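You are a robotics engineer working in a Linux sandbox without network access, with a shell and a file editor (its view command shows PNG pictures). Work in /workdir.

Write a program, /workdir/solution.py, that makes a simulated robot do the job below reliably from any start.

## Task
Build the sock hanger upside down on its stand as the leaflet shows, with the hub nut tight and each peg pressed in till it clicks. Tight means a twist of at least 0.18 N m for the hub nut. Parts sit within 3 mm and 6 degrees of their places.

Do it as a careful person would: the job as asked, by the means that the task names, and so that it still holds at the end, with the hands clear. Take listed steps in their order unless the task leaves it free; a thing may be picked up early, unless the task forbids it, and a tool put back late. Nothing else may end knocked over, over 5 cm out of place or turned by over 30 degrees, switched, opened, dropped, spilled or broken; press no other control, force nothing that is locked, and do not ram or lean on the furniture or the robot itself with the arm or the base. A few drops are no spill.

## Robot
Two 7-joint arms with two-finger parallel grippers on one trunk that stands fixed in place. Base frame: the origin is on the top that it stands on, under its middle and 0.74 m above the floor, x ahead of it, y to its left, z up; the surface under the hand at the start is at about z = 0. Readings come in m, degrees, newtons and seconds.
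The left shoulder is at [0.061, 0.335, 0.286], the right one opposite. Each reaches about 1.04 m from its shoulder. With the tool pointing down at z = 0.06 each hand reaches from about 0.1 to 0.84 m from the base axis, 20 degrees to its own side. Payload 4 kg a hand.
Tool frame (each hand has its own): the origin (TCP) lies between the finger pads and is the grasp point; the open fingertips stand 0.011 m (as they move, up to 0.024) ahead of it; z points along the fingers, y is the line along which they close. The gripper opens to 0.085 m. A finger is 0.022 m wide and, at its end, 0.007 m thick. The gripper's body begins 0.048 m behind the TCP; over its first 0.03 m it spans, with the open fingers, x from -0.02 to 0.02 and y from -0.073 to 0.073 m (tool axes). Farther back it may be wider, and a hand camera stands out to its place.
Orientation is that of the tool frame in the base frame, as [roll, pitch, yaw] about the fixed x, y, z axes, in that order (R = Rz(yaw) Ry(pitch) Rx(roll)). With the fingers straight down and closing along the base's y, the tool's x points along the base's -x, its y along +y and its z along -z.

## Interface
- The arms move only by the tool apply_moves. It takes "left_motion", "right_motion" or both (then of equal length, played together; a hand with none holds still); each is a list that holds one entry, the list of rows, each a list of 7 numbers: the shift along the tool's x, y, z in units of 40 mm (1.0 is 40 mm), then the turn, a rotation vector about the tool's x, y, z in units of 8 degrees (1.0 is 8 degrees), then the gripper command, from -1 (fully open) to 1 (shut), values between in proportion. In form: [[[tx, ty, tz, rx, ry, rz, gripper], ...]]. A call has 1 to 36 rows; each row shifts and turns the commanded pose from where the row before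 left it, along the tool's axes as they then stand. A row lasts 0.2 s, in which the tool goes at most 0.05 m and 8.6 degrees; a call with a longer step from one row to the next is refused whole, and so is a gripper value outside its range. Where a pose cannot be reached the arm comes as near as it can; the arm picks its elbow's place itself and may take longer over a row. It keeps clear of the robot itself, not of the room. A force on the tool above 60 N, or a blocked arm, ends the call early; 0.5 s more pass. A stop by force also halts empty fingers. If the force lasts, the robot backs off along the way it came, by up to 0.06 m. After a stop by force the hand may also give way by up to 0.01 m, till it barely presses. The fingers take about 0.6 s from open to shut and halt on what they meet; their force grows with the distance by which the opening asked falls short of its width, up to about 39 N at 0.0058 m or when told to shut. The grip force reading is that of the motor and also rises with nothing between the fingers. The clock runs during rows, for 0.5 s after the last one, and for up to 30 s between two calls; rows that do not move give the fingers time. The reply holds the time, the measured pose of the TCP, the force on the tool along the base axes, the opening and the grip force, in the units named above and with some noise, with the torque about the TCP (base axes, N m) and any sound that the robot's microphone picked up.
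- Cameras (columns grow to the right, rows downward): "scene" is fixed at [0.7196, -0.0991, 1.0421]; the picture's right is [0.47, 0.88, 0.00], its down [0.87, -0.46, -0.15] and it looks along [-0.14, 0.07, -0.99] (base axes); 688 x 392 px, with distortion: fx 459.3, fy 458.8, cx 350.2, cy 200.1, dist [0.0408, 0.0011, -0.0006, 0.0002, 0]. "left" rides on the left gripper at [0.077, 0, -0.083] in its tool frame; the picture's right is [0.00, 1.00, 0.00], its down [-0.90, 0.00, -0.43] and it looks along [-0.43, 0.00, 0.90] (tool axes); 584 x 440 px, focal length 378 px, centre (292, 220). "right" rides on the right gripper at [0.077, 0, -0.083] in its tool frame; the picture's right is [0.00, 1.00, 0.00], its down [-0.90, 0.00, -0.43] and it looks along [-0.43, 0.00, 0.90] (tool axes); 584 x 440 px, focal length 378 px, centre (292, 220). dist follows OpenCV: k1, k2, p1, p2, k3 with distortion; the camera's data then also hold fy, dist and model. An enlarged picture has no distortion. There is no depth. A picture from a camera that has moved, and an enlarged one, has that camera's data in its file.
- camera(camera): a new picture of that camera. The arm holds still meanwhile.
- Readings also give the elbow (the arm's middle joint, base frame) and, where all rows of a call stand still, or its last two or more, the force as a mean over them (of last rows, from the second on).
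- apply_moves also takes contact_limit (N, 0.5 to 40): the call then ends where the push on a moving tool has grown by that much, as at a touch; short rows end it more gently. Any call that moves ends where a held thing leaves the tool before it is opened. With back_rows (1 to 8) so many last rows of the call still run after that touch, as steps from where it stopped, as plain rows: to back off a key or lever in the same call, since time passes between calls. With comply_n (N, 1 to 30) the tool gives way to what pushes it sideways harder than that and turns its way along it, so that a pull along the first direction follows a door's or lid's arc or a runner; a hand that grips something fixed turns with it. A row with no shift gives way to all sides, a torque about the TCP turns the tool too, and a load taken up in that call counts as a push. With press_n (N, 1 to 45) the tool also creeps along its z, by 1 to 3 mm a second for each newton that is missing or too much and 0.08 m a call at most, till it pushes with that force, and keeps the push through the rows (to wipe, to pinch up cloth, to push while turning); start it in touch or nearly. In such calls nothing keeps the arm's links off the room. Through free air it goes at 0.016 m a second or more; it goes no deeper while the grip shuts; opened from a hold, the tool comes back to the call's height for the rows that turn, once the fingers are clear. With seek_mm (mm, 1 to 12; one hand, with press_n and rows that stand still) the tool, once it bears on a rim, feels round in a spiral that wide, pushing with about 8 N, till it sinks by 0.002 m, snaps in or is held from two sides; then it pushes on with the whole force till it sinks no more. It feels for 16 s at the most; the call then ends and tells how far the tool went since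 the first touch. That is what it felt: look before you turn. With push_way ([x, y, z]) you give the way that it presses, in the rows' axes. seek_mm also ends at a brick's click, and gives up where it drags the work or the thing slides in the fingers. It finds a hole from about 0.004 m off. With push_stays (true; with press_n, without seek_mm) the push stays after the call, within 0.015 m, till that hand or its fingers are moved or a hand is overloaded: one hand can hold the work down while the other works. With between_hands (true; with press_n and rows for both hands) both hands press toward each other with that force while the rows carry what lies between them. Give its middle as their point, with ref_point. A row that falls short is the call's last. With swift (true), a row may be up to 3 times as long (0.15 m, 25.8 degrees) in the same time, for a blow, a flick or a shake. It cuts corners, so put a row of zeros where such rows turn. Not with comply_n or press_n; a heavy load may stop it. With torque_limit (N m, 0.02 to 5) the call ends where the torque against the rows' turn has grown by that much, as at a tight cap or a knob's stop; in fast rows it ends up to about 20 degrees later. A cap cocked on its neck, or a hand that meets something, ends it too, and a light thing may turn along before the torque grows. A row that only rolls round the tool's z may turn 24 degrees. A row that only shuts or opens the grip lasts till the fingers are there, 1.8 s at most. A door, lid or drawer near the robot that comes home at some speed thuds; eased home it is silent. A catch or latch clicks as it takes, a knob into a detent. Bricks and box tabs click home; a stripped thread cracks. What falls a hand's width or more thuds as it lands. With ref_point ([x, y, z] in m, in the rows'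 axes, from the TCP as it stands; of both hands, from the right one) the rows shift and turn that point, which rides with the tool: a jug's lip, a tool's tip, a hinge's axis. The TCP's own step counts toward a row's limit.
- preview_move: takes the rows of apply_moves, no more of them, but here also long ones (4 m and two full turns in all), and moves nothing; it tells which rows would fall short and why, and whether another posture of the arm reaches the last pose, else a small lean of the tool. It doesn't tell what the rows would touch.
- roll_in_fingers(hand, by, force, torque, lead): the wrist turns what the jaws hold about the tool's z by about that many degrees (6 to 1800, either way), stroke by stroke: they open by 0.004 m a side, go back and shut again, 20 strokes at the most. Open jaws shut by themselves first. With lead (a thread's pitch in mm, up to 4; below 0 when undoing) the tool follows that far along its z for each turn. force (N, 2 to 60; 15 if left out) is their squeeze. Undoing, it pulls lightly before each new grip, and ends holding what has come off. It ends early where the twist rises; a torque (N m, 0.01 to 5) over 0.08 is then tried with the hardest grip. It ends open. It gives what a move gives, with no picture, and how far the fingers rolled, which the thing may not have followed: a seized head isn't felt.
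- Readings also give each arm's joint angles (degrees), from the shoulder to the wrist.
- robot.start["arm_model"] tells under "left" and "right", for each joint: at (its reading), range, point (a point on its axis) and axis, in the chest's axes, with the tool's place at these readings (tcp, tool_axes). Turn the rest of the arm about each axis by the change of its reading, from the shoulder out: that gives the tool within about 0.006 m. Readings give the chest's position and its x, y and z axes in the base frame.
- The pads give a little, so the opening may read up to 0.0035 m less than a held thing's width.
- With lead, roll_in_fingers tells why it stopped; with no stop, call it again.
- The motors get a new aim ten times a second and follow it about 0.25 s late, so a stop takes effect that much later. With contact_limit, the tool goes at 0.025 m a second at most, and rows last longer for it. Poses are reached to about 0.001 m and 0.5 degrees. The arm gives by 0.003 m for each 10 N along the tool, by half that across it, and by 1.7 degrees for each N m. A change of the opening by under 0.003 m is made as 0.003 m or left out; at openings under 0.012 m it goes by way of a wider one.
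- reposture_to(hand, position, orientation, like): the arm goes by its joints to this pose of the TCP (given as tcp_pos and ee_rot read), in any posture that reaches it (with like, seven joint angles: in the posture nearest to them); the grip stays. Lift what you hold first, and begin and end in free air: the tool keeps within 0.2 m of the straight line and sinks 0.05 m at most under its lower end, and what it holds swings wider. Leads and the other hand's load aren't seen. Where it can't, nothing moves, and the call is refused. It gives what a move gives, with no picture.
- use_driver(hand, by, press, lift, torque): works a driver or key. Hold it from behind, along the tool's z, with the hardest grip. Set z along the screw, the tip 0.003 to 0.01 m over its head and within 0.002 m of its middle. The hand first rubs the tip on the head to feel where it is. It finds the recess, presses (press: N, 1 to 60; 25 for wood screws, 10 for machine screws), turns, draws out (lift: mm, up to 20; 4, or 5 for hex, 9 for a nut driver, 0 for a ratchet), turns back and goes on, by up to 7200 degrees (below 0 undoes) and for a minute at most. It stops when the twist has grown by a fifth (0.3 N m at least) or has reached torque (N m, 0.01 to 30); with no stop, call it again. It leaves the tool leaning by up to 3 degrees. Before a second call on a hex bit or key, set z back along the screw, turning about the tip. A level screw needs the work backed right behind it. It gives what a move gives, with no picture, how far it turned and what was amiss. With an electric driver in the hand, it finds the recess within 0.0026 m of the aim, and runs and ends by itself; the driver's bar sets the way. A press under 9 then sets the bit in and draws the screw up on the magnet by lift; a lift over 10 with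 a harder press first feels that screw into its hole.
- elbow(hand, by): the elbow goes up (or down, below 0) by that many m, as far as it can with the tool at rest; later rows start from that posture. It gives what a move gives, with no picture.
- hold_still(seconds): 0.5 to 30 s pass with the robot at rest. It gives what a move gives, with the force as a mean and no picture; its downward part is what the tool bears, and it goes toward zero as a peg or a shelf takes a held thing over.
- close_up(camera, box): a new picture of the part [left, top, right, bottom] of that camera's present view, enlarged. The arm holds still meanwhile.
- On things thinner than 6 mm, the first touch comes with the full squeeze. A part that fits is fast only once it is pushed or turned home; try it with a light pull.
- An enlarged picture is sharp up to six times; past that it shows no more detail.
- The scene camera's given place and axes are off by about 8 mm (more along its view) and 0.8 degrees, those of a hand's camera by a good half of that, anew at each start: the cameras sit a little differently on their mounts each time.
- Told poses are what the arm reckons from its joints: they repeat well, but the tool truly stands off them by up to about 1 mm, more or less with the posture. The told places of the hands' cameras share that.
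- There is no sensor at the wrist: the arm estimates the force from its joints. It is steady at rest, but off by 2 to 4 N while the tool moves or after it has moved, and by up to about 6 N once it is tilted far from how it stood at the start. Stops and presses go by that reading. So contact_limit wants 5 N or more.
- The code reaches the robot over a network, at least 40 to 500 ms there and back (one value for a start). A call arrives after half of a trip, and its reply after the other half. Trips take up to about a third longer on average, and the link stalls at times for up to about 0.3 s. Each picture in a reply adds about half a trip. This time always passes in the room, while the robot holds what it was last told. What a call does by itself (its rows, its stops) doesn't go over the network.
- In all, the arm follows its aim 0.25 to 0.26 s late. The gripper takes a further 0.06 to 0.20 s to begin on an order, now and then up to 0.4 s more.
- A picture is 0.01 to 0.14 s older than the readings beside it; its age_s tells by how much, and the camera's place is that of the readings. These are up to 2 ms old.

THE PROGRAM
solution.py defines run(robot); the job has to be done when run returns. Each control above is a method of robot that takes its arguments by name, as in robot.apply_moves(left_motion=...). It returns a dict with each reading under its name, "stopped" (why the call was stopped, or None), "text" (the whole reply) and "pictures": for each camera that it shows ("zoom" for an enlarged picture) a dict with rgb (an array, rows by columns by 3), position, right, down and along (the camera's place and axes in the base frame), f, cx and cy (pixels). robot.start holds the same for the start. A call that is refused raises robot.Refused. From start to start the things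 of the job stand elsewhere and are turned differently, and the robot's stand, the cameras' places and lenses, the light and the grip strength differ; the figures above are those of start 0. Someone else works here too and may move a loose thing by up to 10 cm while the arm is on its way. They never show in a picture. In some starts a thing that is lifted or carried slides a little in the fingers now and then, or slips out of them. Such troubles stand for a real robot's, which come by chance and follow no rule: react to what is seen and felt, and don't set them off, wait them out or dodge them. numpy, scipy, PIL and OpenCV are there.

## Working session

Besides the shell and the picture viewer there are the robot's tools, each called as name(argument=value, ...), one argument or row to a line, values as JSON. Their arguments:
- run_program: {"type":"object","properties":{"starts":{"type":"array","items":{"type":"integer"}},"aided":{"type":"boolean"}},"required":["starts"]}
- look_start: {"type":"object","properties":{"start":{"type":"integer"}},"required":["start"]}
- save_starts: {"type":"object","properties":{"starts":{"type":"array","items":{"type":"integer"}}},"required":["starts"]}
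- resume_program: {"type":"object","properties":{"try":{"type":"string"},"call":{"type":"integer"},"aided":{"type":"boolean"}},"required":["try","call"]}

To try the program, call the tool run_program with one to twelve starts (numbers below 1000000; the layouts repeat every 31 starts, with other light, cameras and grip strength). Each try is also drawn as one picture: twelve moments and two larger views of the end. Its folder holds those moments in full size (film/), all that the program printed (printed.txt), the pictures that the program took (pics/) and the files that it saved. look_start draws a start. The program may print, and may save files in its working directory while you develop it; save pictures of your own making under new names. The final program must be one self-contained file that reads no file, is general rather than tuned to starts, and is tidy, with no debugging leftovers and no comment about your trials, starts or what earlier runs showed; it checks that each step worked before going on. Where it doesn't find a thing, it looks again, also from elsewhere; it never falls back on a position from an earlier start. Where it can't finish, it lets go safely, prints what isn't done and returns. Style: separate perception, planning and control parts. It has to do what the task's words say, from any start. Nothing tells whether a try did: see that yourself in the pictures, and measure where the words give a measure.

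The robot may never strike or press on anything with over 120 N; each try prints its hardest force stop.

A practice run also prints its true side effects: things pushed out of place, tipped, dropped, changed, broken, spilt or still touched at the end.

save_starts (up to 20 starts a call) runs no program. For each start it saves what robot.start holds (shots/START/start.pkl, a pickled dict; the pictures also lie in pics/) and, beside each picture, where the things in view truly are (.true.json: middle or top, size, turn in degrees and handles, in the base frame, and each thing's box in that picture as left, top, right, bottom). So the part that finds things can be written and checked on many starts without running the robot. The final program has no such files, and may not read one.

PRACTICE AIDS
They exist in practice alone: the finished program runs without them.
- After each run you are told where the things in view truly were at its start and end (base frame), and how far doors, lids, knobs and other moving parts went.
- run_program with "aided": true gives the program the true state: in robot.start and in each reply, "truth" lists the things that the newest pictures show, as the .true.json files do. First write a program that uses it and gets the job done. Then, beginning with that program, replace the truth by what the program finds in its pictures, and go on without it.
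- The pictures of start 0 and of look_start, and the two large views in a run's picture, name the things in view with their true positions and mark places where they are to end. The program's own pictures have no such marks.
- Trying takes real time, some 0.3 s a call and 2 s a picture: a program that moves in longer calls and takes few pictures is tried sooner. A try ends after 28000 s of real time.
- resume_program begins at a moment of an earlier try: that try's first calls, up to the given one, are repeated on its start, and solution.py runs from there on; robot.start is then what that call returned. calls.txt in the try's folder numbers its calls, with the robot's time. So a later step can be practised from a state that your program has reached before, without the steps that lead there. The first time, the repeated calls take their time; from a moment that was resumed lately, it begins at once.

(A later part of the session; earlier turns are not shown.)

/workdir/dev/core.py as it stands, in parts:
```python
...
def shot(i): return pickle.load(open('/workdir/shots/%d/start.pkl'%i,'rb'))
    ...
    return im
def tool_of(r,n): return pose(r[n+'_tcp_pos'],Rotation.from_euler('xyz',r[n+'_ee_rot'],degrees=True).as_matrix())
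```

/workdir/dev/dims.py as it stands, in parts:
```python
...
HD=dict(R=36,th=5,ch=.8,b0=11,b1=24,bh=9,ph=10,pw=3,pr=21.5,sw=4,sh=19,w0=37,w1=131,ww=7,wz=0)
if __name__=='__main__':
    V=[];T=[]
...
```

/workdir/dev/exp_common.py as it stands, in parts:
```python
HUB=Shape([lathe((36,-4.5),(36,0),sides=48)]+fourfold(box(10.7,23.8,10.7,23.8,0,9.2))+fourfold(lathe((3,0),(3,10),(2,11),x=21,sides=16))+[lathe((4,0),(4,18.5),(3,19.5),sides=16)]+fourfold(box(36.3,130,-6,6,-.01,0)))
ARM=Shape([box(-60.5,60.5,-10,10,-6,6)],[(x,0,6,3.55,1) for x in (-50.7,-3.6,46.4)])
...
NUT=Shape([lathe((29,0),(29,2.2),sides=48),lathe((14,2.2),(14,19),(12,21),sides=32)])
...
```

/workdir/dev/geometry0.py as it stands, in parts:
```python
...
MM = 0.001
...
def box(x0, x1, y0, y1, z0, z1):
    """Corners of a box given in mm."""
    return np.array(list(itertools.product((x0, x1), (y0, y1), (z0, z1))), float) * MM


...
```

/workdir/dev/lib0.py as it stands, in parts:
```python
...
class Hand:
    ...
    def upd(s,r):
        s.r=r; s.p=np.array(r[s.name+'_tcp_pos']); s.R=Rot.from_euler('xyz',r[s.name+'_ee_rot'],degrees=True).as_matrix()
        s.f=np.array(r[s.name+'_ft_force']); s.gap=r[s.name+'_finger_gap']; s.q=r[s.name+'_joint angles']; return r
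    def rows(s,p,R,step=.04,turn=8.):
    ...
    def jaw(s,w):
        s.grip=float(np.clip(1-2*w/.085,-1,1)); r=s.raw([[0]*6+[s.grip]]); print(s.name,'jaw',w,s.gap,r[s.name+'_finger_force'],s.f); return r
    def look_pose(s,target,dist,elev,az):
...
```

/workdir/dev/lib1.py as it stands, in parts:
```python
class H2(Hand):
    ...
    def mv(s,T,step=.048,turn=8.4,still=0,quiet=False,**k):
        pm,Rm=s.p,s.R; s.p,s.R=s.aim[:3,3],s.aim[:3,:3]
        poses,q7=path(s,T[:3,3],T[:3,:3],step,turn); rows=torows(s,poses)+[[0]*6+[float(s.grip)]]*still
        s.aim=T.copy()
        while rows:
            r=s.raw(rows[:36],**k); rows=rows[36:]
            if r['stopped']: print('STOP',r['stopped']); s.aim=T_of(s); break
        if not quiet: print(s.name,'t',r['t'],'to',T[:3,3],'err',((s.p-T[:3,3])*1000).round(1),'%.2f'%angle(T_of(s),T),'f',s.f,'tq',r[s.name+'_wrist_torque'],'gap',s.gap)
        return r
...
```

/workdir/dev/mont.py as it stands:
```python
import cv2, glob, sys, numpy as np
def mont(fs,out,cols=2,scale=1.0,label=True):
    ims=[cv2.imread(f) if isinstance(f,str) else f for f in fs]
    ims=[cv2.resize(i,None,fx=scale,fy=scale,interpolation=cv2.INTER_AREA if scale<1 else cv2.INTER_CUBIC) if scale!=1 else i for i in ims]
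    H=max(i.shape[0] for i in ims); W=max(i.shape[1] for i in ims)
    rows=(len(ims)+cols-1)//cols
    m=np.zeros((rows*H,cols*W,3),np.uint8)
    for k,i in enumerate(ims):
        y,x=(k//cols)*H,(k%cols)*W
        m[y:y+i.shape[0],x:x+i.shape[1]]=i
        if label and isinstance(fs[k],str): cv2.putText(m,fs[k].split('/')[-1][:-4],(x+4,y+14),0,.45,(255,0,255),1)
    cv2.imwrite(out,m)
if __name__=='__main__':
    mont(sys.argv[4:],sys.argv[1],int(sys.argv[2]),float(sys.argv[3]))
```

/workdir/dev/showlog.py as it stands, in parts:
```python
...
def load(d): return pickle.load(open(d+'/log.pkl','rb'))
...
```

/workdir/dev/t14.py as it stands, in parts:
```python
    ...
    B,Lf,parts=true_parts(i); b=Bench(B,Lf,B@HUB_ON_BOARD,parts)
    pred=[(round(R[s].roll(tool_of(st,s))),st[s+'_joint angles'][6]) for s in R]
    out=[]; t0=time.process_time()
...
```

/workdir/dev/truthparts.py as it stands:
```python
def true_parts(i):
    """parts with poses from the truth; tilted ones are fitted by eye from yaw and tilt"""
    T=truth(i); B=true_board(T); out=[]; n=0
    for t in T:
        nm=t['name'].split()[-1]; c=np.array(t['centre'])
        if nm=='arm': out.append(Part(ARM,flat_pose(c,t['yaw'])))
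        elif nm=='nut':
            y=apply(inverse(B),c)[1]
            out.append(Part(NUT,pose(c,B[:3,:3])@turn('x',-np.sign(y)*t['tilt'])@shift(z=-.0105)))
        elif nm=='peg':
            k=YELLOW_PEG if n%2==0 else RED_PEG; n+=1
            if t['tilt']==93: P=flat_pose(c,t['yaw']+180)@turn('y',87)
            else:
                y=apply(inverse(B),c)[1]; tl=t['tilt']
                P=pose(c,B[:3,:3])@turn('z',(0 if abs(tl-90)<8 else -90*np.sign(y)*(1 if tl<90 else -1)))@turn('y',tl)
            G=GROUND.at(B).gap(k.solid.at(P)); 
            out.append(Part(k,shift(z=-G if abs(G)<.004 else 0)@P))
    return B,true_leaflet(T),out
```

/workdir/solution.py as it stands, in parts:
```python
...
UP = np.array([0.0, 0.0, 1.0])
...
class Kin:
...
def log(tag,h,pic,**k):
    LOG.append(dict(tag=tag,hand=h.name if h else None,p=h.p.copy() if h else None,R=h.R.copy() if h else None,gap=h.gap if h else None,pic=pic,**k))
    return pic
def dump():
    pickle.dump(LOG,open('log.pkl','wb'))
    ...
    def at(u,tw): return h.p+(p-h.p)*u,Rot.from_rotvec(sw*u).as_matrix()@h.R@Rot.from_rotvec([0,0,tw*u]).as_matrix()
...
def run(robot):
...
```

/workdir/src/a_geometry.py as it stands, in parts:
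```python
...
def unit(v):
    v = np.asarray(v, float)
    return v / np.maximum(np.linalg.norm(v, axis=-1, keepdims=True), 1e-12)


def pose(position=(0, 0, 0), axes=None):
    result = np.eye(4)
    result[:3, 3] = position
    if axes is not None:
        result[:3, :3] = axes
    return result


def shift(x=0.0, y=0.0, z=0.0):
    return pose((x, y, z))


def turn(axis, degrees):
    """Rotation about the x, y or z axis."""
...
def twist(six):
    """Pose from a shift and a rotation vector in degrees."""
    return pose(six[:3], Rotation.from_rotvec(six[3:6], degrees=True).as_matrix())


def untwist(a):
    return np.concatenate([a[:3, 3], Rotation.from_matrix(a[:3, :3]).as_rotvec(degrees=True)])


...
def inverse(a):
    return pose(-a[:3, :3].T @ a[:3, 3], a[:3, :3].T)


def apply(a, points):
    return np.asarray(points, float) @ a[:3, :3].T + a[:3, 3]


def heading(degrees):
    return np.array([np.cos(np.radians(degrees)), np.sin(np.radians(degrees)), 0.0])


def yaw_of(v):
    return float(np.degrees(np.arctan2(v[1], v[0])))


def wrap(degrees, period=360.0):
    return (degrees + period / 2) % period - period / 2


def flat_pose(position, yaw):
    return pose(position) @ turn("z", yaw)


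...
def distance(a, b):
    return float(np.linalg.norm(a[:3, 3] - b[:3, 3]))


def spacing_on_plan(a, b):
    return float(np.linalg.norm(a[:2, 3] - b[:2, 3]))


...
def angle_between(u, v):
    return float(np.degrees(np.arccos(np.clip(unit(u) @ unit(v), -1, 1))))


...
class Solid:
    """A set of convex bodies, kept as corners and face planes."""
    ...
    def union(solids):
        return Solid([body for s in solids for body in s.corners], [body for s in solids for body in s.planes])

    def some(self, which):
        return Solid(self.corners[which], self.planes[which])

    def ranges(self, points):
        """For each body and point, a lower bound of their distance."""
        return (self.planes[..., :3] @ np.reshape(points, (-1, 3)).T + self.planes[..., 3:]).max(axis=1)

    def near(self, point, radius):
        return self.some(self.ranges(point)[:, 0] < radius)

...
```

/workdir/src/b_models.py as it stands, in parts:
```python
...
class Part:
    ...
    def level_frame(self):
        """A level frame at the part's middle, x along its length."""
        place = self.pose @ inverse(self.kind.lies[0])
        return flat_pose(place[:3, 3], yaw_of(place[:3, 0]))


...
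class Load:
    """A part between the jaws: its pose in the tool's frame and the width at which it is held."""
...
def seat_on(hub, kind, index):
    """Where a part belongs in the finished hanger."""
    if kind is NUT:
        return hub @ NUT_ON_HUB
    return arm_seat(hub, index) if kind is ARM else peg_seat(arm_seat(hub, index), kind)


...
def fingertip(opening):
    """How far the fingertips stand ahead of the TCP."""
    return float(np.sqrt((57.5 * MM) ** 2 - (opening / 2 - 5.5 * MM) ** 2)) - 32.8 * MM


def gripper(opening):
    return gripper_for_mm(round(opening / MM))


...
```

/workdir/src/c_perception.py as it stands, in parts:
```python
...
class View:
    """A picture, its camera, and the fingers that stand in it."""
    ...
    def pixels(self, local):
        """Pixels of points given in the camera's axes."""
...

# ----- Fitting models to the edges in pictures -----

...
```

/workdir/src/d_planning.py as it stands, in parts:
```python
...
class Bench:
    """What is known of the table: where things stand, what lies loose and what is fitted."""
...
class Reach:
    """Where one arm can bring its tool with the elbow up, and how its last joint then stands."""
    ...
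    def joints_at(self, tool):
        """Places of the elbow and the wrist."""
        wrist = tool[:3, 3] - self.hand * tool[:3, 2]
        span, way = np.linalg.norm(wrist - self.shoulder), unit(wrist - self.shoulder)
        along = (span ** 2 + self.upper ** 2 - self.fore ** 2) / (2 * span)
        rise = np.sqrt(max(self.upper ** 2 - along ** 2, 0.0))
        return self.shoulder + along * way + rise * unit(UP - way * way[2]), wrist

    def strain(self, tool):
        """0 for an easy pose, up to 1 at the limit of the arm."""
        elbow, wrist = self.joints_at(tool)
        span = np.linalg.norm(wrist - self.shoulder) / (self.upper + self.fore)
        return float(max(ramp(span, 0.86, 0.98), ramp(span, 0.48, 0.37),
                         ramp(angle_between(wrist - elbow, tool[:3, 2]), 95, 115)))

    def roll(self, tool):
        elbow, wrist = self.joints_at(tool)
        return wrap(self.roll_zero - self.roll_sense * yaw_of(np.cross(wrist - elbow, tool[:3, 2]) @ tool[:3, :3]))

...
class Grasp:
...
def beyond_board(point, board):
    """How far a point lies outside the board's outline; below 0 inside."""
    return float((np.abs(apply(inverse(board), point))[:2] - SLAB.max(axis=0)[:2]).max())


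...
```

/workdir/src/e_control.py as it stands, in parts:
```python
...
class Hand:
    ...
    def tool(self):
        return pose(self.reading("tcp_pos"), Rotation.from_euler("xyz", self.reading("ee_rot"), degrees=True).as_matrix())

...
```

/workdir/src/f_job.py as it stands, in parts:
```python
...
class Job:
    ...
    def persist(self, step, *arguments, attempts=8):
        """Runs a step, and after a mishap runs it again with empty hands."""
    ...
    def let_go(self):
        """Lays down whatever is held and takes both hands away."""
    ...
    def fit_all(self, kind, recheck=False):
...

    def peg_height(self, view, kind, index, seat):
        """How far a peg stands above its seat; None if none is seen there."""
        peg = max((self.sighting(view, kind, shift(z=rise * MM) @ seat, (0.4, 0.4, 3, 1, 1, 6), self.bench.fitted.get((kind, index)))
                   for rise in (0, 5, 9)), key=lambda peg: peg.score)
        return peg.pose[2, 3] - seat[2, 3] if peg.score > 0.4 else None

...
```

View /workdir/start0/pics/000_scene.png

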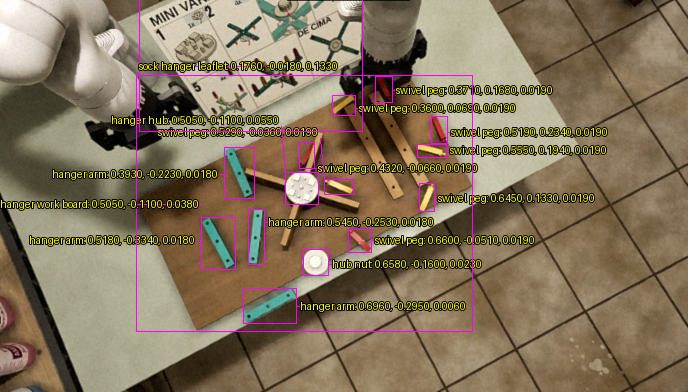

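```bash
cd /workdir && cat > dev/fake.py <<'EOF'
"""A crude kinematic stand-in for the robot, to shake out coding errors offline."""
from core import *
exec(open('/workdir/dev/truthparts.py').read())
RGB={ARM:(50,150,140),NUT:(235,228,215),YELLOW_PEG:(225,190,60),RED_PEG:(185,60,50)}
LIGHT=unit([0.3,0.5,1.0])
def render(pic,size,items):
    w,h=size; C=pose(pic['position'],np.column_stack([pic[k] for k in('right','down','along')]))
    out=np.zeros((h,w,3),np.float32); out[:]=(190,195,175); depth=np.full((h,w),9.,np.float32)
    v=View(dict(pic,rgb=np.zeros((h,w,3),np.uint8)))
    xs,ys=np.meshgrid(np.arange(w),np.arange(h))
    K=np.array([[v.focal[0],0,v.centre[0]],[0,v.focal[1],v.centre[1]],[0,0,1]])
    n=cv2.undistortPoints(np.dstack([xs,ys]).reshape(-1,1,2).astype(np.float32),K,v.dist).reshape(h,w,2) if v.dist.any() else (np.dstack([xs,ys])-v.centre)/v.focal
    rays=(np.dstack([n,np.ones((h,w))])@C[:3,:3].T).astype(np.float32); eye=C[:3,3]
    for solid,col,bores in items:
        for cs,pl in zip(solid.corners,solid.planes):
            loc=apply(inverse(C),cs)
            if loc[:,2].max()<0.02: continue
            u=v.pixels(loc)
            if loc[:,2].min()<0.02: x0,y0,x1,y1=0,0,w,h
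            else: x0,y0=np.clip(u.min(0)-2,0,[w,h]).astype(int); x1,y1=np.clip(u.max(0)+3,0,[w,h]).astype(int)
            if x1<=x0 or y1<=y0: continue
            pl=np.unique(pl.round(7),axis=0).astype(np.float32)
            r=rays[y0:y1,x0:x1]; s=r@pl[:,:3].T; hh=(pl[:,:3]@eye+pl[:,3]).astype(np.float32)
            t=-hh/np.where(abs(s)<1e-9,1e-9,s)
            te=np.where(s<0,t,-9); k=te.argmax(2); te=te.max(2); tl=np.where(s>=0,t,9).min(2)
            m=(te<tl)&(te>0.01)&(te<depth[y0:y1,x0:x1])
            sh=(0.55+0.45*np.clip(pl[:,:3]@LIGHT,-.2,1))[k[m]]
            if bores is not None:
                P=eye+r[m]*te[m][:,None]
                sh=sh*np.where((np.linalg.norm(P[:,None]-bores,axis=2)<.00355).any(1),.3,1)
            out[y0:y1,x0:x1][m]=sh[:,None]*col; depth[y0:y1,x0:x1][m]=te[m]
    return cv2.GaussianBlur(out,(0,0),.7).clip(0,255).astype(np.uint8)
class H: pass
class Fake:
    class Refused(Exception): pass
    def __init__(s,i,trouble=None):
        s.start=shot(i); s.B,s.L,s.parts=true_parts(i); s.hub=s.B@HUB_ON_BOARD; s.t=0; s.n=0; s.h={}; s.first=True
        s.trouble=trouble or (lambda s:None); s.seated={}; s.pics=0; s.c0=time.process_time(); s.cpu=0
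        for side in('left','right'):
            h=s.h[side]=H(); h.tool=tool_of(s.start,side); h.gap=.085; h.part=None; h.reach=Reach(s.start,side); h.q7=s.start[side+'_joint angles'][6]; h.force=np.zeros(3); h.stud=False
    def enter(s): d=time.process_time()-s.c0; s.t+=d; s.cpu+=d; s.n+=1; s.trouble(s)
    def reply(s,stopped=None,**kw):
        r=dict(t=s.t,stopped=stopped,text='',pictures={},heard=None); r.update(kw)
        for n,h in s.h.items():
            r[n+'_tcp_pos']=h.tool[:3,3].round(4).tolist(); r[n+'_ee_rot']=Rotation.from_matrix(h.tool[:3,:3]).as_euler('xyz',degrees=True).round(1).tolist()
            r[n+'_finger_gap']=h.gap; r[n+'_ft_force']=h.force.tolist(); r[n+'_wrist_torque']=[0,0,0]; r[n+'_joint angles']=[0,30,0,80,0,70,h.q7]; r[n+'_elbow']=h.reach.joints_at(h.tool)[0].tolist(); r[n+'_finger_force']=0
        s.c0=time.process_time(); return r
    def items(s):
        it=[(BOARD.solid.some(slice(1)).at(s.B),(150,104,62),None),(BOARD.solid.some(slice(1,None)).at(s.B),(205,150,92),None),(HUB.solid.at(s.hub),(225,220,210),None),(EASEL.at(s.L),(220,220,205),None)]
        it+=[(p.kind.shape.solid.at(p.pose),RGB[p.kind],apply(p.pose,[(x*MM,0,.006) for x in(PIN_HOLE,MIDDLE_HOLE,OUTER_HOLE)]) if p.kind is ARM else None) for p in s.parts]
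        return it+[(gripper(h.gap).some(FINGERS).at(h.tool),(25,25,25),None) for h in s.h.values()]
    def pic(s,cam):
        p=dict(s.start['pictures'][cam])
        if cam!='scene':
            C=s.h[cam].tool@CAMERA_ON_TOOL; p.update(position=C[:3,3],right=C[:3,0],down=C[:3,1],along=C[:3,2])
        return p
    def camera(s,camera):
        s.enter(); p=s.pic(camera); s.t+=.4; s.pics+=1
        if camera=='scene' and s.first: s.first=False
        else: p['rgb']=render(p,p['rgb'].shape[1::-1],s.items())
        return s.reply(pictures={camera:p})
    def close_up(s,camera,box):
        s.enter(); p=s.pic(camera); k=584/(box[2]-box[0]); s.t+=.4; s.pics+=1
        p.update(f=p['f']*k,cx=(p['cx']-box[0])*k,cy=(p['cy']-box[1])*k); p.pop('fy',None)
        p['rgb']=render(p,(584,int((box[3]-box[1])*k)),s.items())
        return s.reply(pictures={'zoom':p})
    def seat_near(s,p):
        for i in range(p.kind.count):
            S=seat_on(s.hub,p.kind,i)
            if spacing_on_plan(S,p.pose)<.002 and abs(S[2,3]-p.pose[2,3])<.03 and angle_between(S[:3,2],p.pose[:3,2])<6: return S
    def blocked(s,h):
        p=h.part
        if p:
            S=s.seat_near(p)
            if S is not None: return p.pose[2,3]<S[2,3]+{ARM:0,NUT:.007}.get(p.kind,.004)-1e-4 and p not in s.seated
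            return Solid.union([GROUND.at(s.B),STAND.at(s.B)]).gap(p.solid())<-3e-4
        return Solid.union([GROUND.at(s.B)]+[q.solid() for q in s.parts]).near(h.tool[:3,3],.08).gap(gripper(h.gap).some(slice(2)).at(h.tool))<-2e-4
    def go(s,h,T):
        h.q7+=wrap(h.reach.roll(T)-h.reach.roll(h.tool))
        if h.part: h.part.pose=T@inverse(h.tool)@h.part.pose
        if h.stud or h.part in s.seated and h.part.kind is NUT:
            D=s.hub@turn('z',wrap(yaw_of(T[:3,0])-yaw_of(h.tool[:3,0])))@inverse(s.hub); s.hub=D@s.hub
            for p in s.seated:
                if p is not h.part: p.pose=D@p.pose
        h.tool=T
    def audit(s,side,h):
        o=[x for n,x in s.h.items() if n!=side][0]
        body=gripper(h.gap).at(h.tool)
        obs={'ground':GROUND.at(s.B),'walls':Solid(WALLS).at(s.B),'easel':EASEL.at(s.L),'hand':gripper(o.gap).at(o.tool)}
        obs.update({'%s%d'%(p.kind.name,i):p.solid() for i,p in enumerate(s.parts) if p is not h.part and distance(p.pose,h.tool)<.2})
        for n,ob in obs.items():
            g=ob.gap(body)
            if g<-.0025: print('   !! call %d %s gripper hits %s by %.0f mm'%(s.n,side,n,-g*1000))
            if h.part and o.part is not h.part and ob.gap(h.part.solid())<-.003 and s.seat_near(h.part) is None: print('   !! call %d %s load hits %s'%(s.n,side,n))
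        if abs(h.q7)>180: print('   !! call %d %s q7 %.0f'%(s.n,side,h.q7))
        if h.reach.strain(h.tool)>=1: print('   !! call %d %s strain'%(s.n,side))
    def settle(s,p):
        S=s.seat_near(p)
        if p in s.seated: return
        if S is not None and p.pose[2,3]-S[2,3]<.01:
            if p.kind is ARM: p.pose=S; s.seated[p]=1
            return
        lv=p.level_frame(); p.pose=flat_pose([*lv[:2,3],.04],yaw_of(lv[:3,0]))@p.kind.lies[0]
        for _ in range(6): p.pose=shift(z=-GROUND.at(s.B).gap(p.solid()))@p.pose
    def grip(s,h,want):
        if want>h.gap+.001:
            p,h.part,h.stud,h.gap=h.part,None,False,want
            if p and not any(o.part is p for o in s.h.values()): s.settle(p)
        elif not h.part and not h.stud and want<h.gap-.001:
            pts=apply(h.tool,[(x,y,fingertip(h.gap)-d) for x in(-.008,0,.008) for d in(.001,.008) for y in np.linspace(-h.gap/2,h.gap/2,41)])
            ys=np.tile(np.linspace(-h.gap/2,h.gap/2,41),6)
            for p in s.parts:
                ins=p.solid().ranges(pts).min(0)<.0003
                if ins.any() and np.ptp(ys[ins])>want:
                    h.part=p; h.gap=np.ptp(ys[ins])
                    if p not in s.seated and not any(o.part is p for o in s.h.values() if o is not h): p.pose=pose(-h.tool[:3,1]*(ys[ins].min()+ys[ins].max())/2)@p.pose
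                    return
            if want<.008 and distance(h.tool,s.hub@shift(z=.036))<.006: h.stud=True; h.gap=.008
            else: h.gap=want
    def apply_moves(s,left_motion=None,right_motion=None,contact_limit=None,press_n=None,torque_limit=None,push_way=None,seek_mm=None):
        s.enter(); side='left' if left_motion else 'right'; rows=(left_motion or right_motion)[0]; h=s.h[side]; s.t+=.7
        assert 1<=len(rows)<=36; json.dumps(rows)
        for r in rows:
            assert np.linalg.norm(r[:3])*.04<=.05 and np.linalg.norm(r[3:6])*8<=8.6 and -1<=r[6]<=1,r
            six=np.array(r[:6])*([.04]*3+[8]*3); T0=h.tool; s.t+=max(.2,np.linalg.norm(six[:3])/.025 if contact_limit else 0)
            s.grip(h,(1-r[6])/2*.085)
            k=int(np.linalg.norm(six[:3])/.0005)+1 if contact_limit else 1
            for j in range(1,k+1):
                if torque_limit and six[5] and (h.stud and wrap(yaw_of(s.hub[:3,0])-yaw_of(s.B[:3,0])-45,90)<-4.5 or h.part in s.seated and torque_limit>.2): return s.reply('twist')
                before=h.tool; s.go(h,T0@twist(six*j/k))
                if contact_limit==20:
                    for p in s.parts:
                        if p.solid().gap(gripper(0).at(before))<.001 and p not in s.seated: p.pose=pose((h.tool-before)[:3,3]*[1,1,0])@p.pose
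                elif contact_limit and s.blocked(h): return s.reply('contact')
            if contact_limit!=20: s.audit(side,h)
        if press_n and h.part and s.seat_near(h.part) is not None:
            S=s.seat_near(h.part); s.go(h,pose((S-h.part.pose)[:3,3])@h.tool); s.seated[h.part]=1; s.t+=3
            return s.reply(heard='snap')
        return s.reply()
    def roll_in_fingers(s,hand,by,torque,lead):
        s.enter(); h=s.h[hand]; s.t+=40; nut=[p for p in s.parts if p.kind is NUT][0]; S=s.seat_near(nut); h.part=None; h.gap=.036
        if S is None: s.settle(nut); return s.reply()
        s.seated[nut]=1; nut.pose=shift(z=max(nut.pose[2,3]-.0025-S[2,3],0))@S
        return s.reply('the twist at the wrist rose' if distance(nut.pose,S)<1e-5 else None)
    def reposture_to(s,hand,position,orientation,like):
        s.enter(); h=s.h[hand]; s.go(h,pose(position,Rotation.from_euler('xyz',orientation,degrees=True).as_matrix())); h.q7=h.reach.roll(h.tool); s.t+=5; return s.reply()
    def elbow(s,hand,by): s.enter(); return s.reply()
    def hold_still(s,seconds): s.enter(); s.t+=seconds; return s.reply()
def trouble(seed):
    rng=np.random.default_rng(seed)
    def f(s):
        for h in s.h.values():
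            if h.part and h.part not in s.seated and sum(o.part is h.part for o in s.h.values())==1:
                u=rng.random()
                if u<.02: p=h.part; h.part=None; h.gap=0; p.pose=shift(x=.01,z=.05)@p.pose; s.settle(p); print('   ** call %d dropped %s'%(s.n,p.kind.name))
                elif u<.06: h.part.pose=h.tool@shift(z=.02)@twist([rng.normal()*.003,0,.002,0,rng.normal()*8,0])@shift(z=-.02)@inverse(h.tool)@h.part.pose; print('   ** call %d slid'%s.n)
        if rng.random()<.01:
            c=[p for p in s.parts if p not in s.seated and not any(h.part is p for h in s.h.values())]
            if c:
                p=min(c,key=lambda p:min(distance(p.pose,h.tool) for h in s.h.values()))
                for _ in range(30):
                    Q=pose(heading(rng.uniform(0,360))*rng.uniform(.03,.1))@p.pose
                    if beyond_board(Q[:3,3],s.B)<-.03 and Solid.union([STAND.at(s.B),Solid(RAILS).at(s.B)]+[q.solid() for q in s.parts if q is not p]).gap(p.kind.solid.at(Q))>.004:
                        p.pose=Q; s.settle(p); print('   ** call %d moved %s'%(s.n,p.kind.name)); break
    return f
if __name__=='__main__':
    for a in sys.argv[1:]:
        i=int(a.rstrip('t')); F=Fake(i,trouble(i) if a.endswith('t') else None); print('==== start',a)
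        run(F); print('calls',F.n,'t %.0f'%F.t,'cpu %.0f'%F.cpu,'pics',F.pics,'seated',len(F.seated))
EOF
cd dev && time timeout 550 python fake.py 3 2>&1 | tail -50
```

```text
==== start 3
Fitted arm 1 of 4.
Fitted arm 2 of 4.
Fitted arm 3 of 4.
Fitted arm 4 of 4.
Fitted hub nut 1 of 1.
The hub nut is tight.
Fitted yellow peg 1 of 4.
Fitted yellow peg 2 of 4.
Fitted yellow peg 3 of 4.
Fitted yellow peg 4 of 4.
Trying again: the arm was not made out.
Trying again: the arm was not made out.
Trying again: the arm was not made out.
Trying again: the arm was not made out.
Trying again: the arm was not made out.
Trying again: the arm was not made out.
Trying again: the arm was not made out.
Trying again: the arm was not made out.
Trying again: the arm was not made out.
Trying again: the arm was not made out.
Trying again: the arm was not made out.
Trying again: the arm was not made out.
Stopped because the arm was not made out. Not done: fit 4 x red peg.
calls 551 t 1012 cpu 69 pics 131 seated 9
real	1m54.186s
user	1m50.705s
sys	0m2.040s
```

```bash
cd /workdir && df -h /workdir | tail -1; du -sh runs/*; ls runs/009_start3/pics | head; python - <<'EOF'
import pickle,cv2,numpy as np
L=pickle.load(open('/workdir/runs/009_start3/log.pkl','rb'))
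print(type(L),len(L))
for e in L[:40]:
    print(type(e), [type(x) for x in e] if isinstance(e,(tuple,list)) else list(e)[:30]); break
EOF
cat dev/exp_common.py dev/showlog.py dev/mont.py
```

```text
/dev/vda        252G  1.8G   80G   3% /
1.1M	runs/002_start1
8.9M	runs/003_start1
12M	runs/004_start0
51M	runs/005_start3
32M	runs/006_start0
33M	runs/006_start4
32M	runs/006_start8
30M	runs/007_start3
44M	runs/008_start3
25M	runs/009_start3
103_right.json
103_right.png
106_scene.json
106_scene.png
115_right.json
115_right.png
120_scene.json
120_scene.png
122_scene.json
122_scene.png
<class 'list'> 14
<class 'dict'> ['tag', 'hand', 'p', 'R', 'gap', 'pic']
HUB=Shape([lathe((36,-4.5),(36,0),sides=48)]+fourfold(box(10.7,23.8,10.7,23.8,0,9.2))+fourfold(lathe((3,0),(3,10),(2,11),x=21,sides=16))+[lathe((4,0),(4,18.5),(3,19.5),sides=16)]+fourfold(box(36.3,130,-6,6,-.01,0)))
ARM=Shape([box(-60.5,60.5,-10,10,-6,6)],[(x,0,6,3.55,1) for x in (-50.7,-3.6,46.4)])
PEG=Shape([np.array([(sx*t,sy*6.05,z) for t,z in ((3.1,-33.5),(5.75,-22.9),(8,21.4)) for sx in(-1,1) for sy in(-1,1)])*MM,lathe((8.25,21.4),(8.25,24.4)),lathe((2.9,24.4),(2.9,32.7),(2.1,33.5),sides=16)])
NUT=Shape([lathe((29,0),(29,2.2),sides=48),lathe((14,2.2),(14,19),(12,21),sides=32)])
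def T_of(h): return pose(h.p,h.R)
def fit1(v,S,W,sp=(.003,)*3+(.03,)*3,reaches=(4,3,2,1.5,1,.7,.5,.5)):
    y,s=fit_edges([(v,S)],lambda y:[inverse(v.pose)@W@twist(y)],sp,np.array(reaches)*MM,spacing=1*MM); return W@twist(y),s,y
def say(r):
    print('   |',' ; '.join(l for l in r['text'].split('\n') if not l.startswith(('left_','right_','chest','left j','right j'))),'| stopped',r['stopped'],[ (k,r[k]) for k in r if k.split('_')[0] not in('left','right','t','text','stopped','pictures','truth') and not k.startswith(('chest','left','right'))])
def goT(h,T,**k): return h.go(T[:3,3],T[:3,:3],**k)
def flyT(h,T,**k): return fly(h,T[:3,3],T[:3,:3],**k)
def dn(p,yaw): return pose(p,down(yaw))
import pickle,sys,cv2
sys.path.insert(0,'dev')
from mont import mont
def load(d): return pickle.load(open(d+'/log.pkl','rb'))
def bgr(e): return e['pic']['rgb'][:,:,::-1].copy()
import cv2, glob, sys, numpy as np
def mont(fs,out,cols=2,scale=1.0,label=True):
    ims=[cv2.imread(f) if isinstance(f,str) else f for f in fs]
    ims=[cv2.resize(i,None,fx=scale,fy=scale,interpolation=cv2.INTER_AREA if scale<1 else cv2.INTER_CUBIC) if scale!=1 else i for i in ims]
    H=max(i.shape[0] for i in ims); W=max(i.shape[1] for i in ims)
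    rows=(len(ims)+cols-1)//cols
    m=np.zeros((rows*H,cols*W,3),np.uint8)
    for k,i in enumerate(ims):
        y,x=(k//cols)*H,(k%cols)*W
        m[y:y+i.shape[0],x:x+i.shape[1]]=i
        if label and isinstance(fs[k],str): cv2.putText(m,fs[k].split('/')[-1][:-4],(x+4,y+14),0,.45,(255,0,255),1)
    cv2.imwrite(out,m)
if __name__=='__main__':
    mont(sys.argv[4:],sys.argv[1],int(sys.argv[2]),float(sys.argv[3]))
```

```bash
cd /workdir && cat > dev/wrap.py <<'EOF'


# ---------------- development wrapper ----------------
import pickle as _pk, time as _tm, traceback as _tb, io as _io
_plain_run = run
class _D: depth=0; n=0; t=0.0; out=None; job=None; states=None; hook=None
def _log(s):
    if _D.out: _D.out.write('%3d %6.1f %s%s\n'%(_D.n,_D.t,' '*_D.depth,s)); _D.out.flush()
def _fmt(x):
    if isinstance(x,np.ndarray) and x.shape==(4,4):
        return '<%.1f %.1f %.1f y%.1f t%.0f>'%(*(x[:3,3]*1000),yaw_of(x[:3,0]),min(angle_between(x[:3,2],UP),angle_between(x[:3,2],-UP)))
    if isinstance(x,np.ndarray): return str(np.round(x,3).tolist()) if x.size<8 else '[..]'
    if isinstance(x,Part): return '%s%s s%.2f'%(x.kind.name,_fmt(x.pose),x.score)
    if isinstance(x,Load): return 'Load(%s %s w%.0f)'%(x.kind.name,np.round(untwist(x.in_hand)*[1e3,1e3,1e3,1,1,1],1).tolist(),x.width*1000)
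    if isinstance(x,Grasp): return 'Grasp(%s o%.0f w%.0f c%.1f)'%(_fmt(x.tool),x.opening*1000,x.load.width*1000,x.cost)
    if isinstance(x,Kind): return x.name
    if isinstance(x,Hand): return x.side
    if isinstance(x,(float,np.floating)): return '%.4g'%x
    if isinstance(x,(tuple,list)): return '('+', '.join(filter(None,map(_fmt,x)))+')' if len(x)<14 else '(%d)'%len(x)
    if isinstance(x,(str,int,bool,np.bool_)) or x is None: return str(x)
    return ''
def _trace(f,name,enter=True):
    def g(*a,**k):
        if enter: _log('%s %s'%(name,_fmt(a))); _D.depth+=1
        try: r=f(*a,**k)
        except Exception as e:
            if enter: _D.depth-=1
            raise
        if enter: _D.depth-=1
        if r is not None or not enter: _log('%s -> %s'%(name,_fmt(r)))
        if _D.hook: _D.hook(name,a,k,r)
        return r
    return g
for _n in 'find_the_bench calibrate clear_the_stand turn_hub_to_its_stop fit search inspect pick approach drag put_aside hand_over line_up lay_arm check_the_arms start_nut screw nut_on_stud tighten_nut straighten press_peg peg_height check_the_hanger look_at park'.split():
    if hasattr(Job,_n): setattr(Job,_n,_trace(getattr(Job,_n),_n,_n not in('peg_height','park','look_at')) if _n not in('park','look_at') else getattr(Job,_n))
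for _n in 'feel press shut_on turn_against'.split(): setattr(Hand,_n,_trace(getattr(Hand,_n),_n,False))
def _outer(f,name):
    def g(*a,**k):
        busy=getattr(_D,'busy',False); _D.busy=True
        try: return f(*a,**k) if busy else _trace(f,name,False)(*a,**k)
        finally: _D.busy=busy
    return g
for _n in 'find_board find_leaflet calibrate find_parts locate fit_load fit_pose plan_grasp plan_drag plan_put_aside plan_handover'.split(): globals()[_n]=_outer(globals()[_n],_n)
_print=print
def print(*a): _print('[%d %.0fs]'%(_D.n,_D.t),*a); _log('PRINT '+' '.join(map(str,a)))
def _pack(r):
    r=dict(r); r['pictures']={c:dict(p,rgb=cv2.imencode('.png',p['rgb'])[1]) for c,p in r.get('pictures',{}).items()}; return r
class _Pk(_pk.Pickler):
    def persistent_id(s,o): return o.name if isinstance(o,Kind) else 'link' if isinstance(o,Link) else 'lens' if isinstance(o,View) else None
    def reducer_override(s,o): return (_named,(o.__name__,)) if False else NotImplemented
class _Recorder:
    def __init__(s,robot,folder='.'):
        s.robot,s.start,s.Refused=robot,robot.start,robot.Refused; s.f=open(folder+'/calls.pkl','wb'); _pk.dump((0,'start',{},_pack(robot.start)),s.f)
    def __getattr__(s,name):
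        def call(**k):
            _D.n+=1
            try: r=getattr(s.robot,name)(**k)
            except s.Refused as e: _log('REFUSED %s %s'%(name,e)); _pk.dump((_D.n,name,k,str(e)),s.f); raise
            dt=r['t']-_D.t; _D.t=r['t']; _pk.dump((_D.n,name,k,_pack(r)),s.f); s.f.flush()
            side=k.get('hand') or ('left' if 'left_motion' in k else 'right' if 'right_motion' in k else None)
            opts=' '.join('%s=%s'%(a,_fmt(b)) for a,b in k.items() if 'motion' not in a and a!='hand')
            if side:
                T=pose(r[side+'_tcp_pos'],Rotation.from_euler('xyz',r[side+'_ee_rot'],degrees=True).as_matrix())
                extra=' '.join('%s=%s'%(a,b) for a,b in r.items() if b and not a.startswith(('left','right','chest')) and a not in('t','text','pictures','truth'))
                _log('# %s %s%s %s +%.1fs %s g%.1f F%s q2=%.0f q7=%.0f ez%.2f %s'%(side[0].upper(),name.replace('apply_moves','mv'),len(k.get(side+'_motion',[[]])[0]) or '',opts,dt,_fmt(T),r[side+'_finger_gap']*1000,np.round(r[side+'_ft_force']).astype(int).tolist(),r[side+'_joint angles'][1],r[side+'_joint angles'][6],r[side+'_elbow'][2],extra))
            else: _log('# %s %s +%.1fs'%(name,opts,dt))
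            return r
        return call
def _state(job):
    part=lambda p:(p.kind.name,p.pose,p.score); b=job.bench
    return dict(n=_D.n,bench=(b.board,b.leaflet,b.hub,[part(p) for p in b.loose],{(k[0].name,k[1]):part(p) for k,p in b.fitted.items()}),
        hands=[(h.correction,h.aim,h.opening,job.boards.get(h)) for h in job.hands],tight=job.nut_tight)
def _restore(job,st):
    K={k.name:k for k in KINDS}; part=lambda p:Part(K[p[0]],p[1],p[2]); b=st['bench']
    job.bench=Bench(b[0],b[1],b[2],[part(p) for p in b[3]],{(K[k[0]],k[1]):part(p) for k,p in b[4].items()})
    for h,(c,a,o,bd) in zip(job.hands,st['hands']): h.correction,h.aim,h.opening=c,a,o; job.boards[h]=bd
    job.nut_tight=st['tight']
_persist=Job.persist
def _persist_logged(self,step,*a,**k):
    _D.job=self
    if self.bench and _D.states and not any(h.load for h in self.hands): _pk.dump(_state(self),_D.states); _D.states.flush(); _log('STATE saved')
    return _persist(self,step,*a,**k)
Job.persist=_persist_logged
def _stream(path):
    with open(path,'rb') as f:
        while True:
            try: yield _pk.load(f)
            except EOFError: return
def _unpack(r):
    r=dict(r); r['pictures']={c:dict(p,rgb=cv2.imdecode(p['rgb'],-1)) for c,p in r.get('pictures',{}).items()}; return r
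RESUME=None
def run(robot,folder='.'):
    _D.out=open(folder+'/trace.txt','w'); _D.states=open(folder+'/states.pkl','wb'); _D.n=0; _D.t=robot.start['t']; _D.depth=0
    rec=_Recorder(robot,folder); c0=_tm.process_time()
    try:
        if RESUME:
            st,start=_pk.loads(RESUME); now=robot.start; rec.start=_unpack(start); job=Job(rec); job.link.readings=now; _D.n=st['n']; _restore(job,st)
            try: _rest(job)
            except Unfinished as e: print('Stopped',e)
            job.let_go()
        else: _plain_run(rec)
    except Exception: _log(_tb.format_exc()); _print(_tb.format_exc()[-900:])
    _print('calls %d, t %.0f, cpu %.0f'%(_D.n,_D.t,_tm.process_time()-c0))
def _rest(self):
    if not any(k[0] is ARM for k in self.bench.fitted):
        self.persist(self.clear_the_stand, attempts=14); self.persist(self.turn_hub_to_its_stop)
    if (NUT,0) not in self.bench.fitted: self.fit_all(ARM, recheck=True); self.fit_all(NUT)
    if not self.nut_tight: self.persist(self.tighten_nut)
    for kind in PEG_HOLES: self.fit_all(kind)
    self.persist(self.check_the_hanger)
EOF
sed -i '/^class _Pk/,+2d' dev/wrap.py
cat > dev/build.sh <<'EOF'
#!/bin/bash
# dev build: source + logging wrapper + optional extra from stdin args
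cd /workdir; cat src/*.py dev/wrap.py "$@" > solution.py; python -c "import ast;ast.parse(open('/workdir/solution.py').read())"
EOF
chmod +x dev/build.sh
python - <<'EOF'
import re
s=open('/workdir/dev/fake.py').read()
s=s.replace("if __name__=='__main__':\n","if __name__=='__main__':\n    exec(compile(open('/workdir/dev/wrap.py').read(),'wrap','exec'))\n")
s=s.replace("        run(F); print(","        os.makedirs('/workdir/runs/fake'+a,exist_ok=True); run(F,'/workdir/runs/fake'+a); print(")
open('/workdir/dev/fake.py','w').write(s)
EOF
cd dev; (timeout 500 python fake.py 3 > /tmp/f3.txt 2>&1 &  timeout 500 python fake.py 1 > /tmp/f1.txt 2>&1; wait); tail -n 30 /tmp/f3.txt /tmp/f1.txt
```

```text
==> /tmp/f3.txt <==
[0 0s] ==== start 3
Fitted arm 1 of 4.
Fitted arm 2 of 4.
Fitted arm 3 of 4.
Fitted arm 4 of 4.
Fitted hub nut 1 of 1.
The hub nut is tight.
Fitted yellow peg 1 of 4.
Fitted yellow peg 2 of 4.
Fitted yellow peg 3 of 4.
Fitted yellow peg 4 of 4.
Trying again: the arm was not made out.
Trying again: the arm was not made out.
Trying again: the arm was not made out.
Trying again: the arm was not made out.
Trying again: the arm was not made out.
Trying again: the arm was not made out.
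Trying again: the arm was not made out.
Trying again: the arm was not made out.
Trying again: the arm was not made out.
Trying again: the arm was not made out.
Trying again: the arm was not made out.
Trying again: the arm was not made out.
Stopped because the arm was not made out. Not done: fit 4 x red peg.
calls 551, t 1010, cpu 110
[551 1010s] calls 551 t 1010 cpu 67 pics 131 seated 9

==> /tmp/f1.txt <==
Fitted arm 2 of 4.
Fitted arm 3 of 4.
Fitted arm 4 of 4.
Trying again: the right hand missed the hub nut.
Fitted hub nut 1 of 1.
The hub nut is tight.
Fitted yellow peg 1 of 4.
Fitted yellow peg 2 of 4.
Fitted yellow peg 3 of 4.
Trying again: the right hand was held up.
Trying again: the left hand cannot get to its place.
Trying again: the left hand cannot get to its place.
[362 737s]    !! call 362 right strain
[362 737s]    !! call 362 right strain
Trying again: the right hand cannot get to its place.
Trying again: the left hand cannot get to its place.
[416 850s]    !! call 416 right strain
[416 850s]    !! call 416 right strain
Trying again: the right hand cannot get to its place.
Trying again: the left hand cannot get to its place.
[470 947s]    !! call 470 right strain
[470 947s]    !! call 470 right strain
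Trying again: the right hand cannot get to its place.
Trying again: no loose yellow peg was found.
Trying again: no loose yellow peg was found.
Trying again: no loose yellow peg was found.
Trying again: no loose yellow peg was found.
Stopped because no loose yellow peg was found. Not done: fit 1 x yellow peg, fit 4 x red peg.
calls 602, t 1152, cpu 134
[602 1152s] calls 602 t 1152 cpu 84 pics 159 seated 8
```

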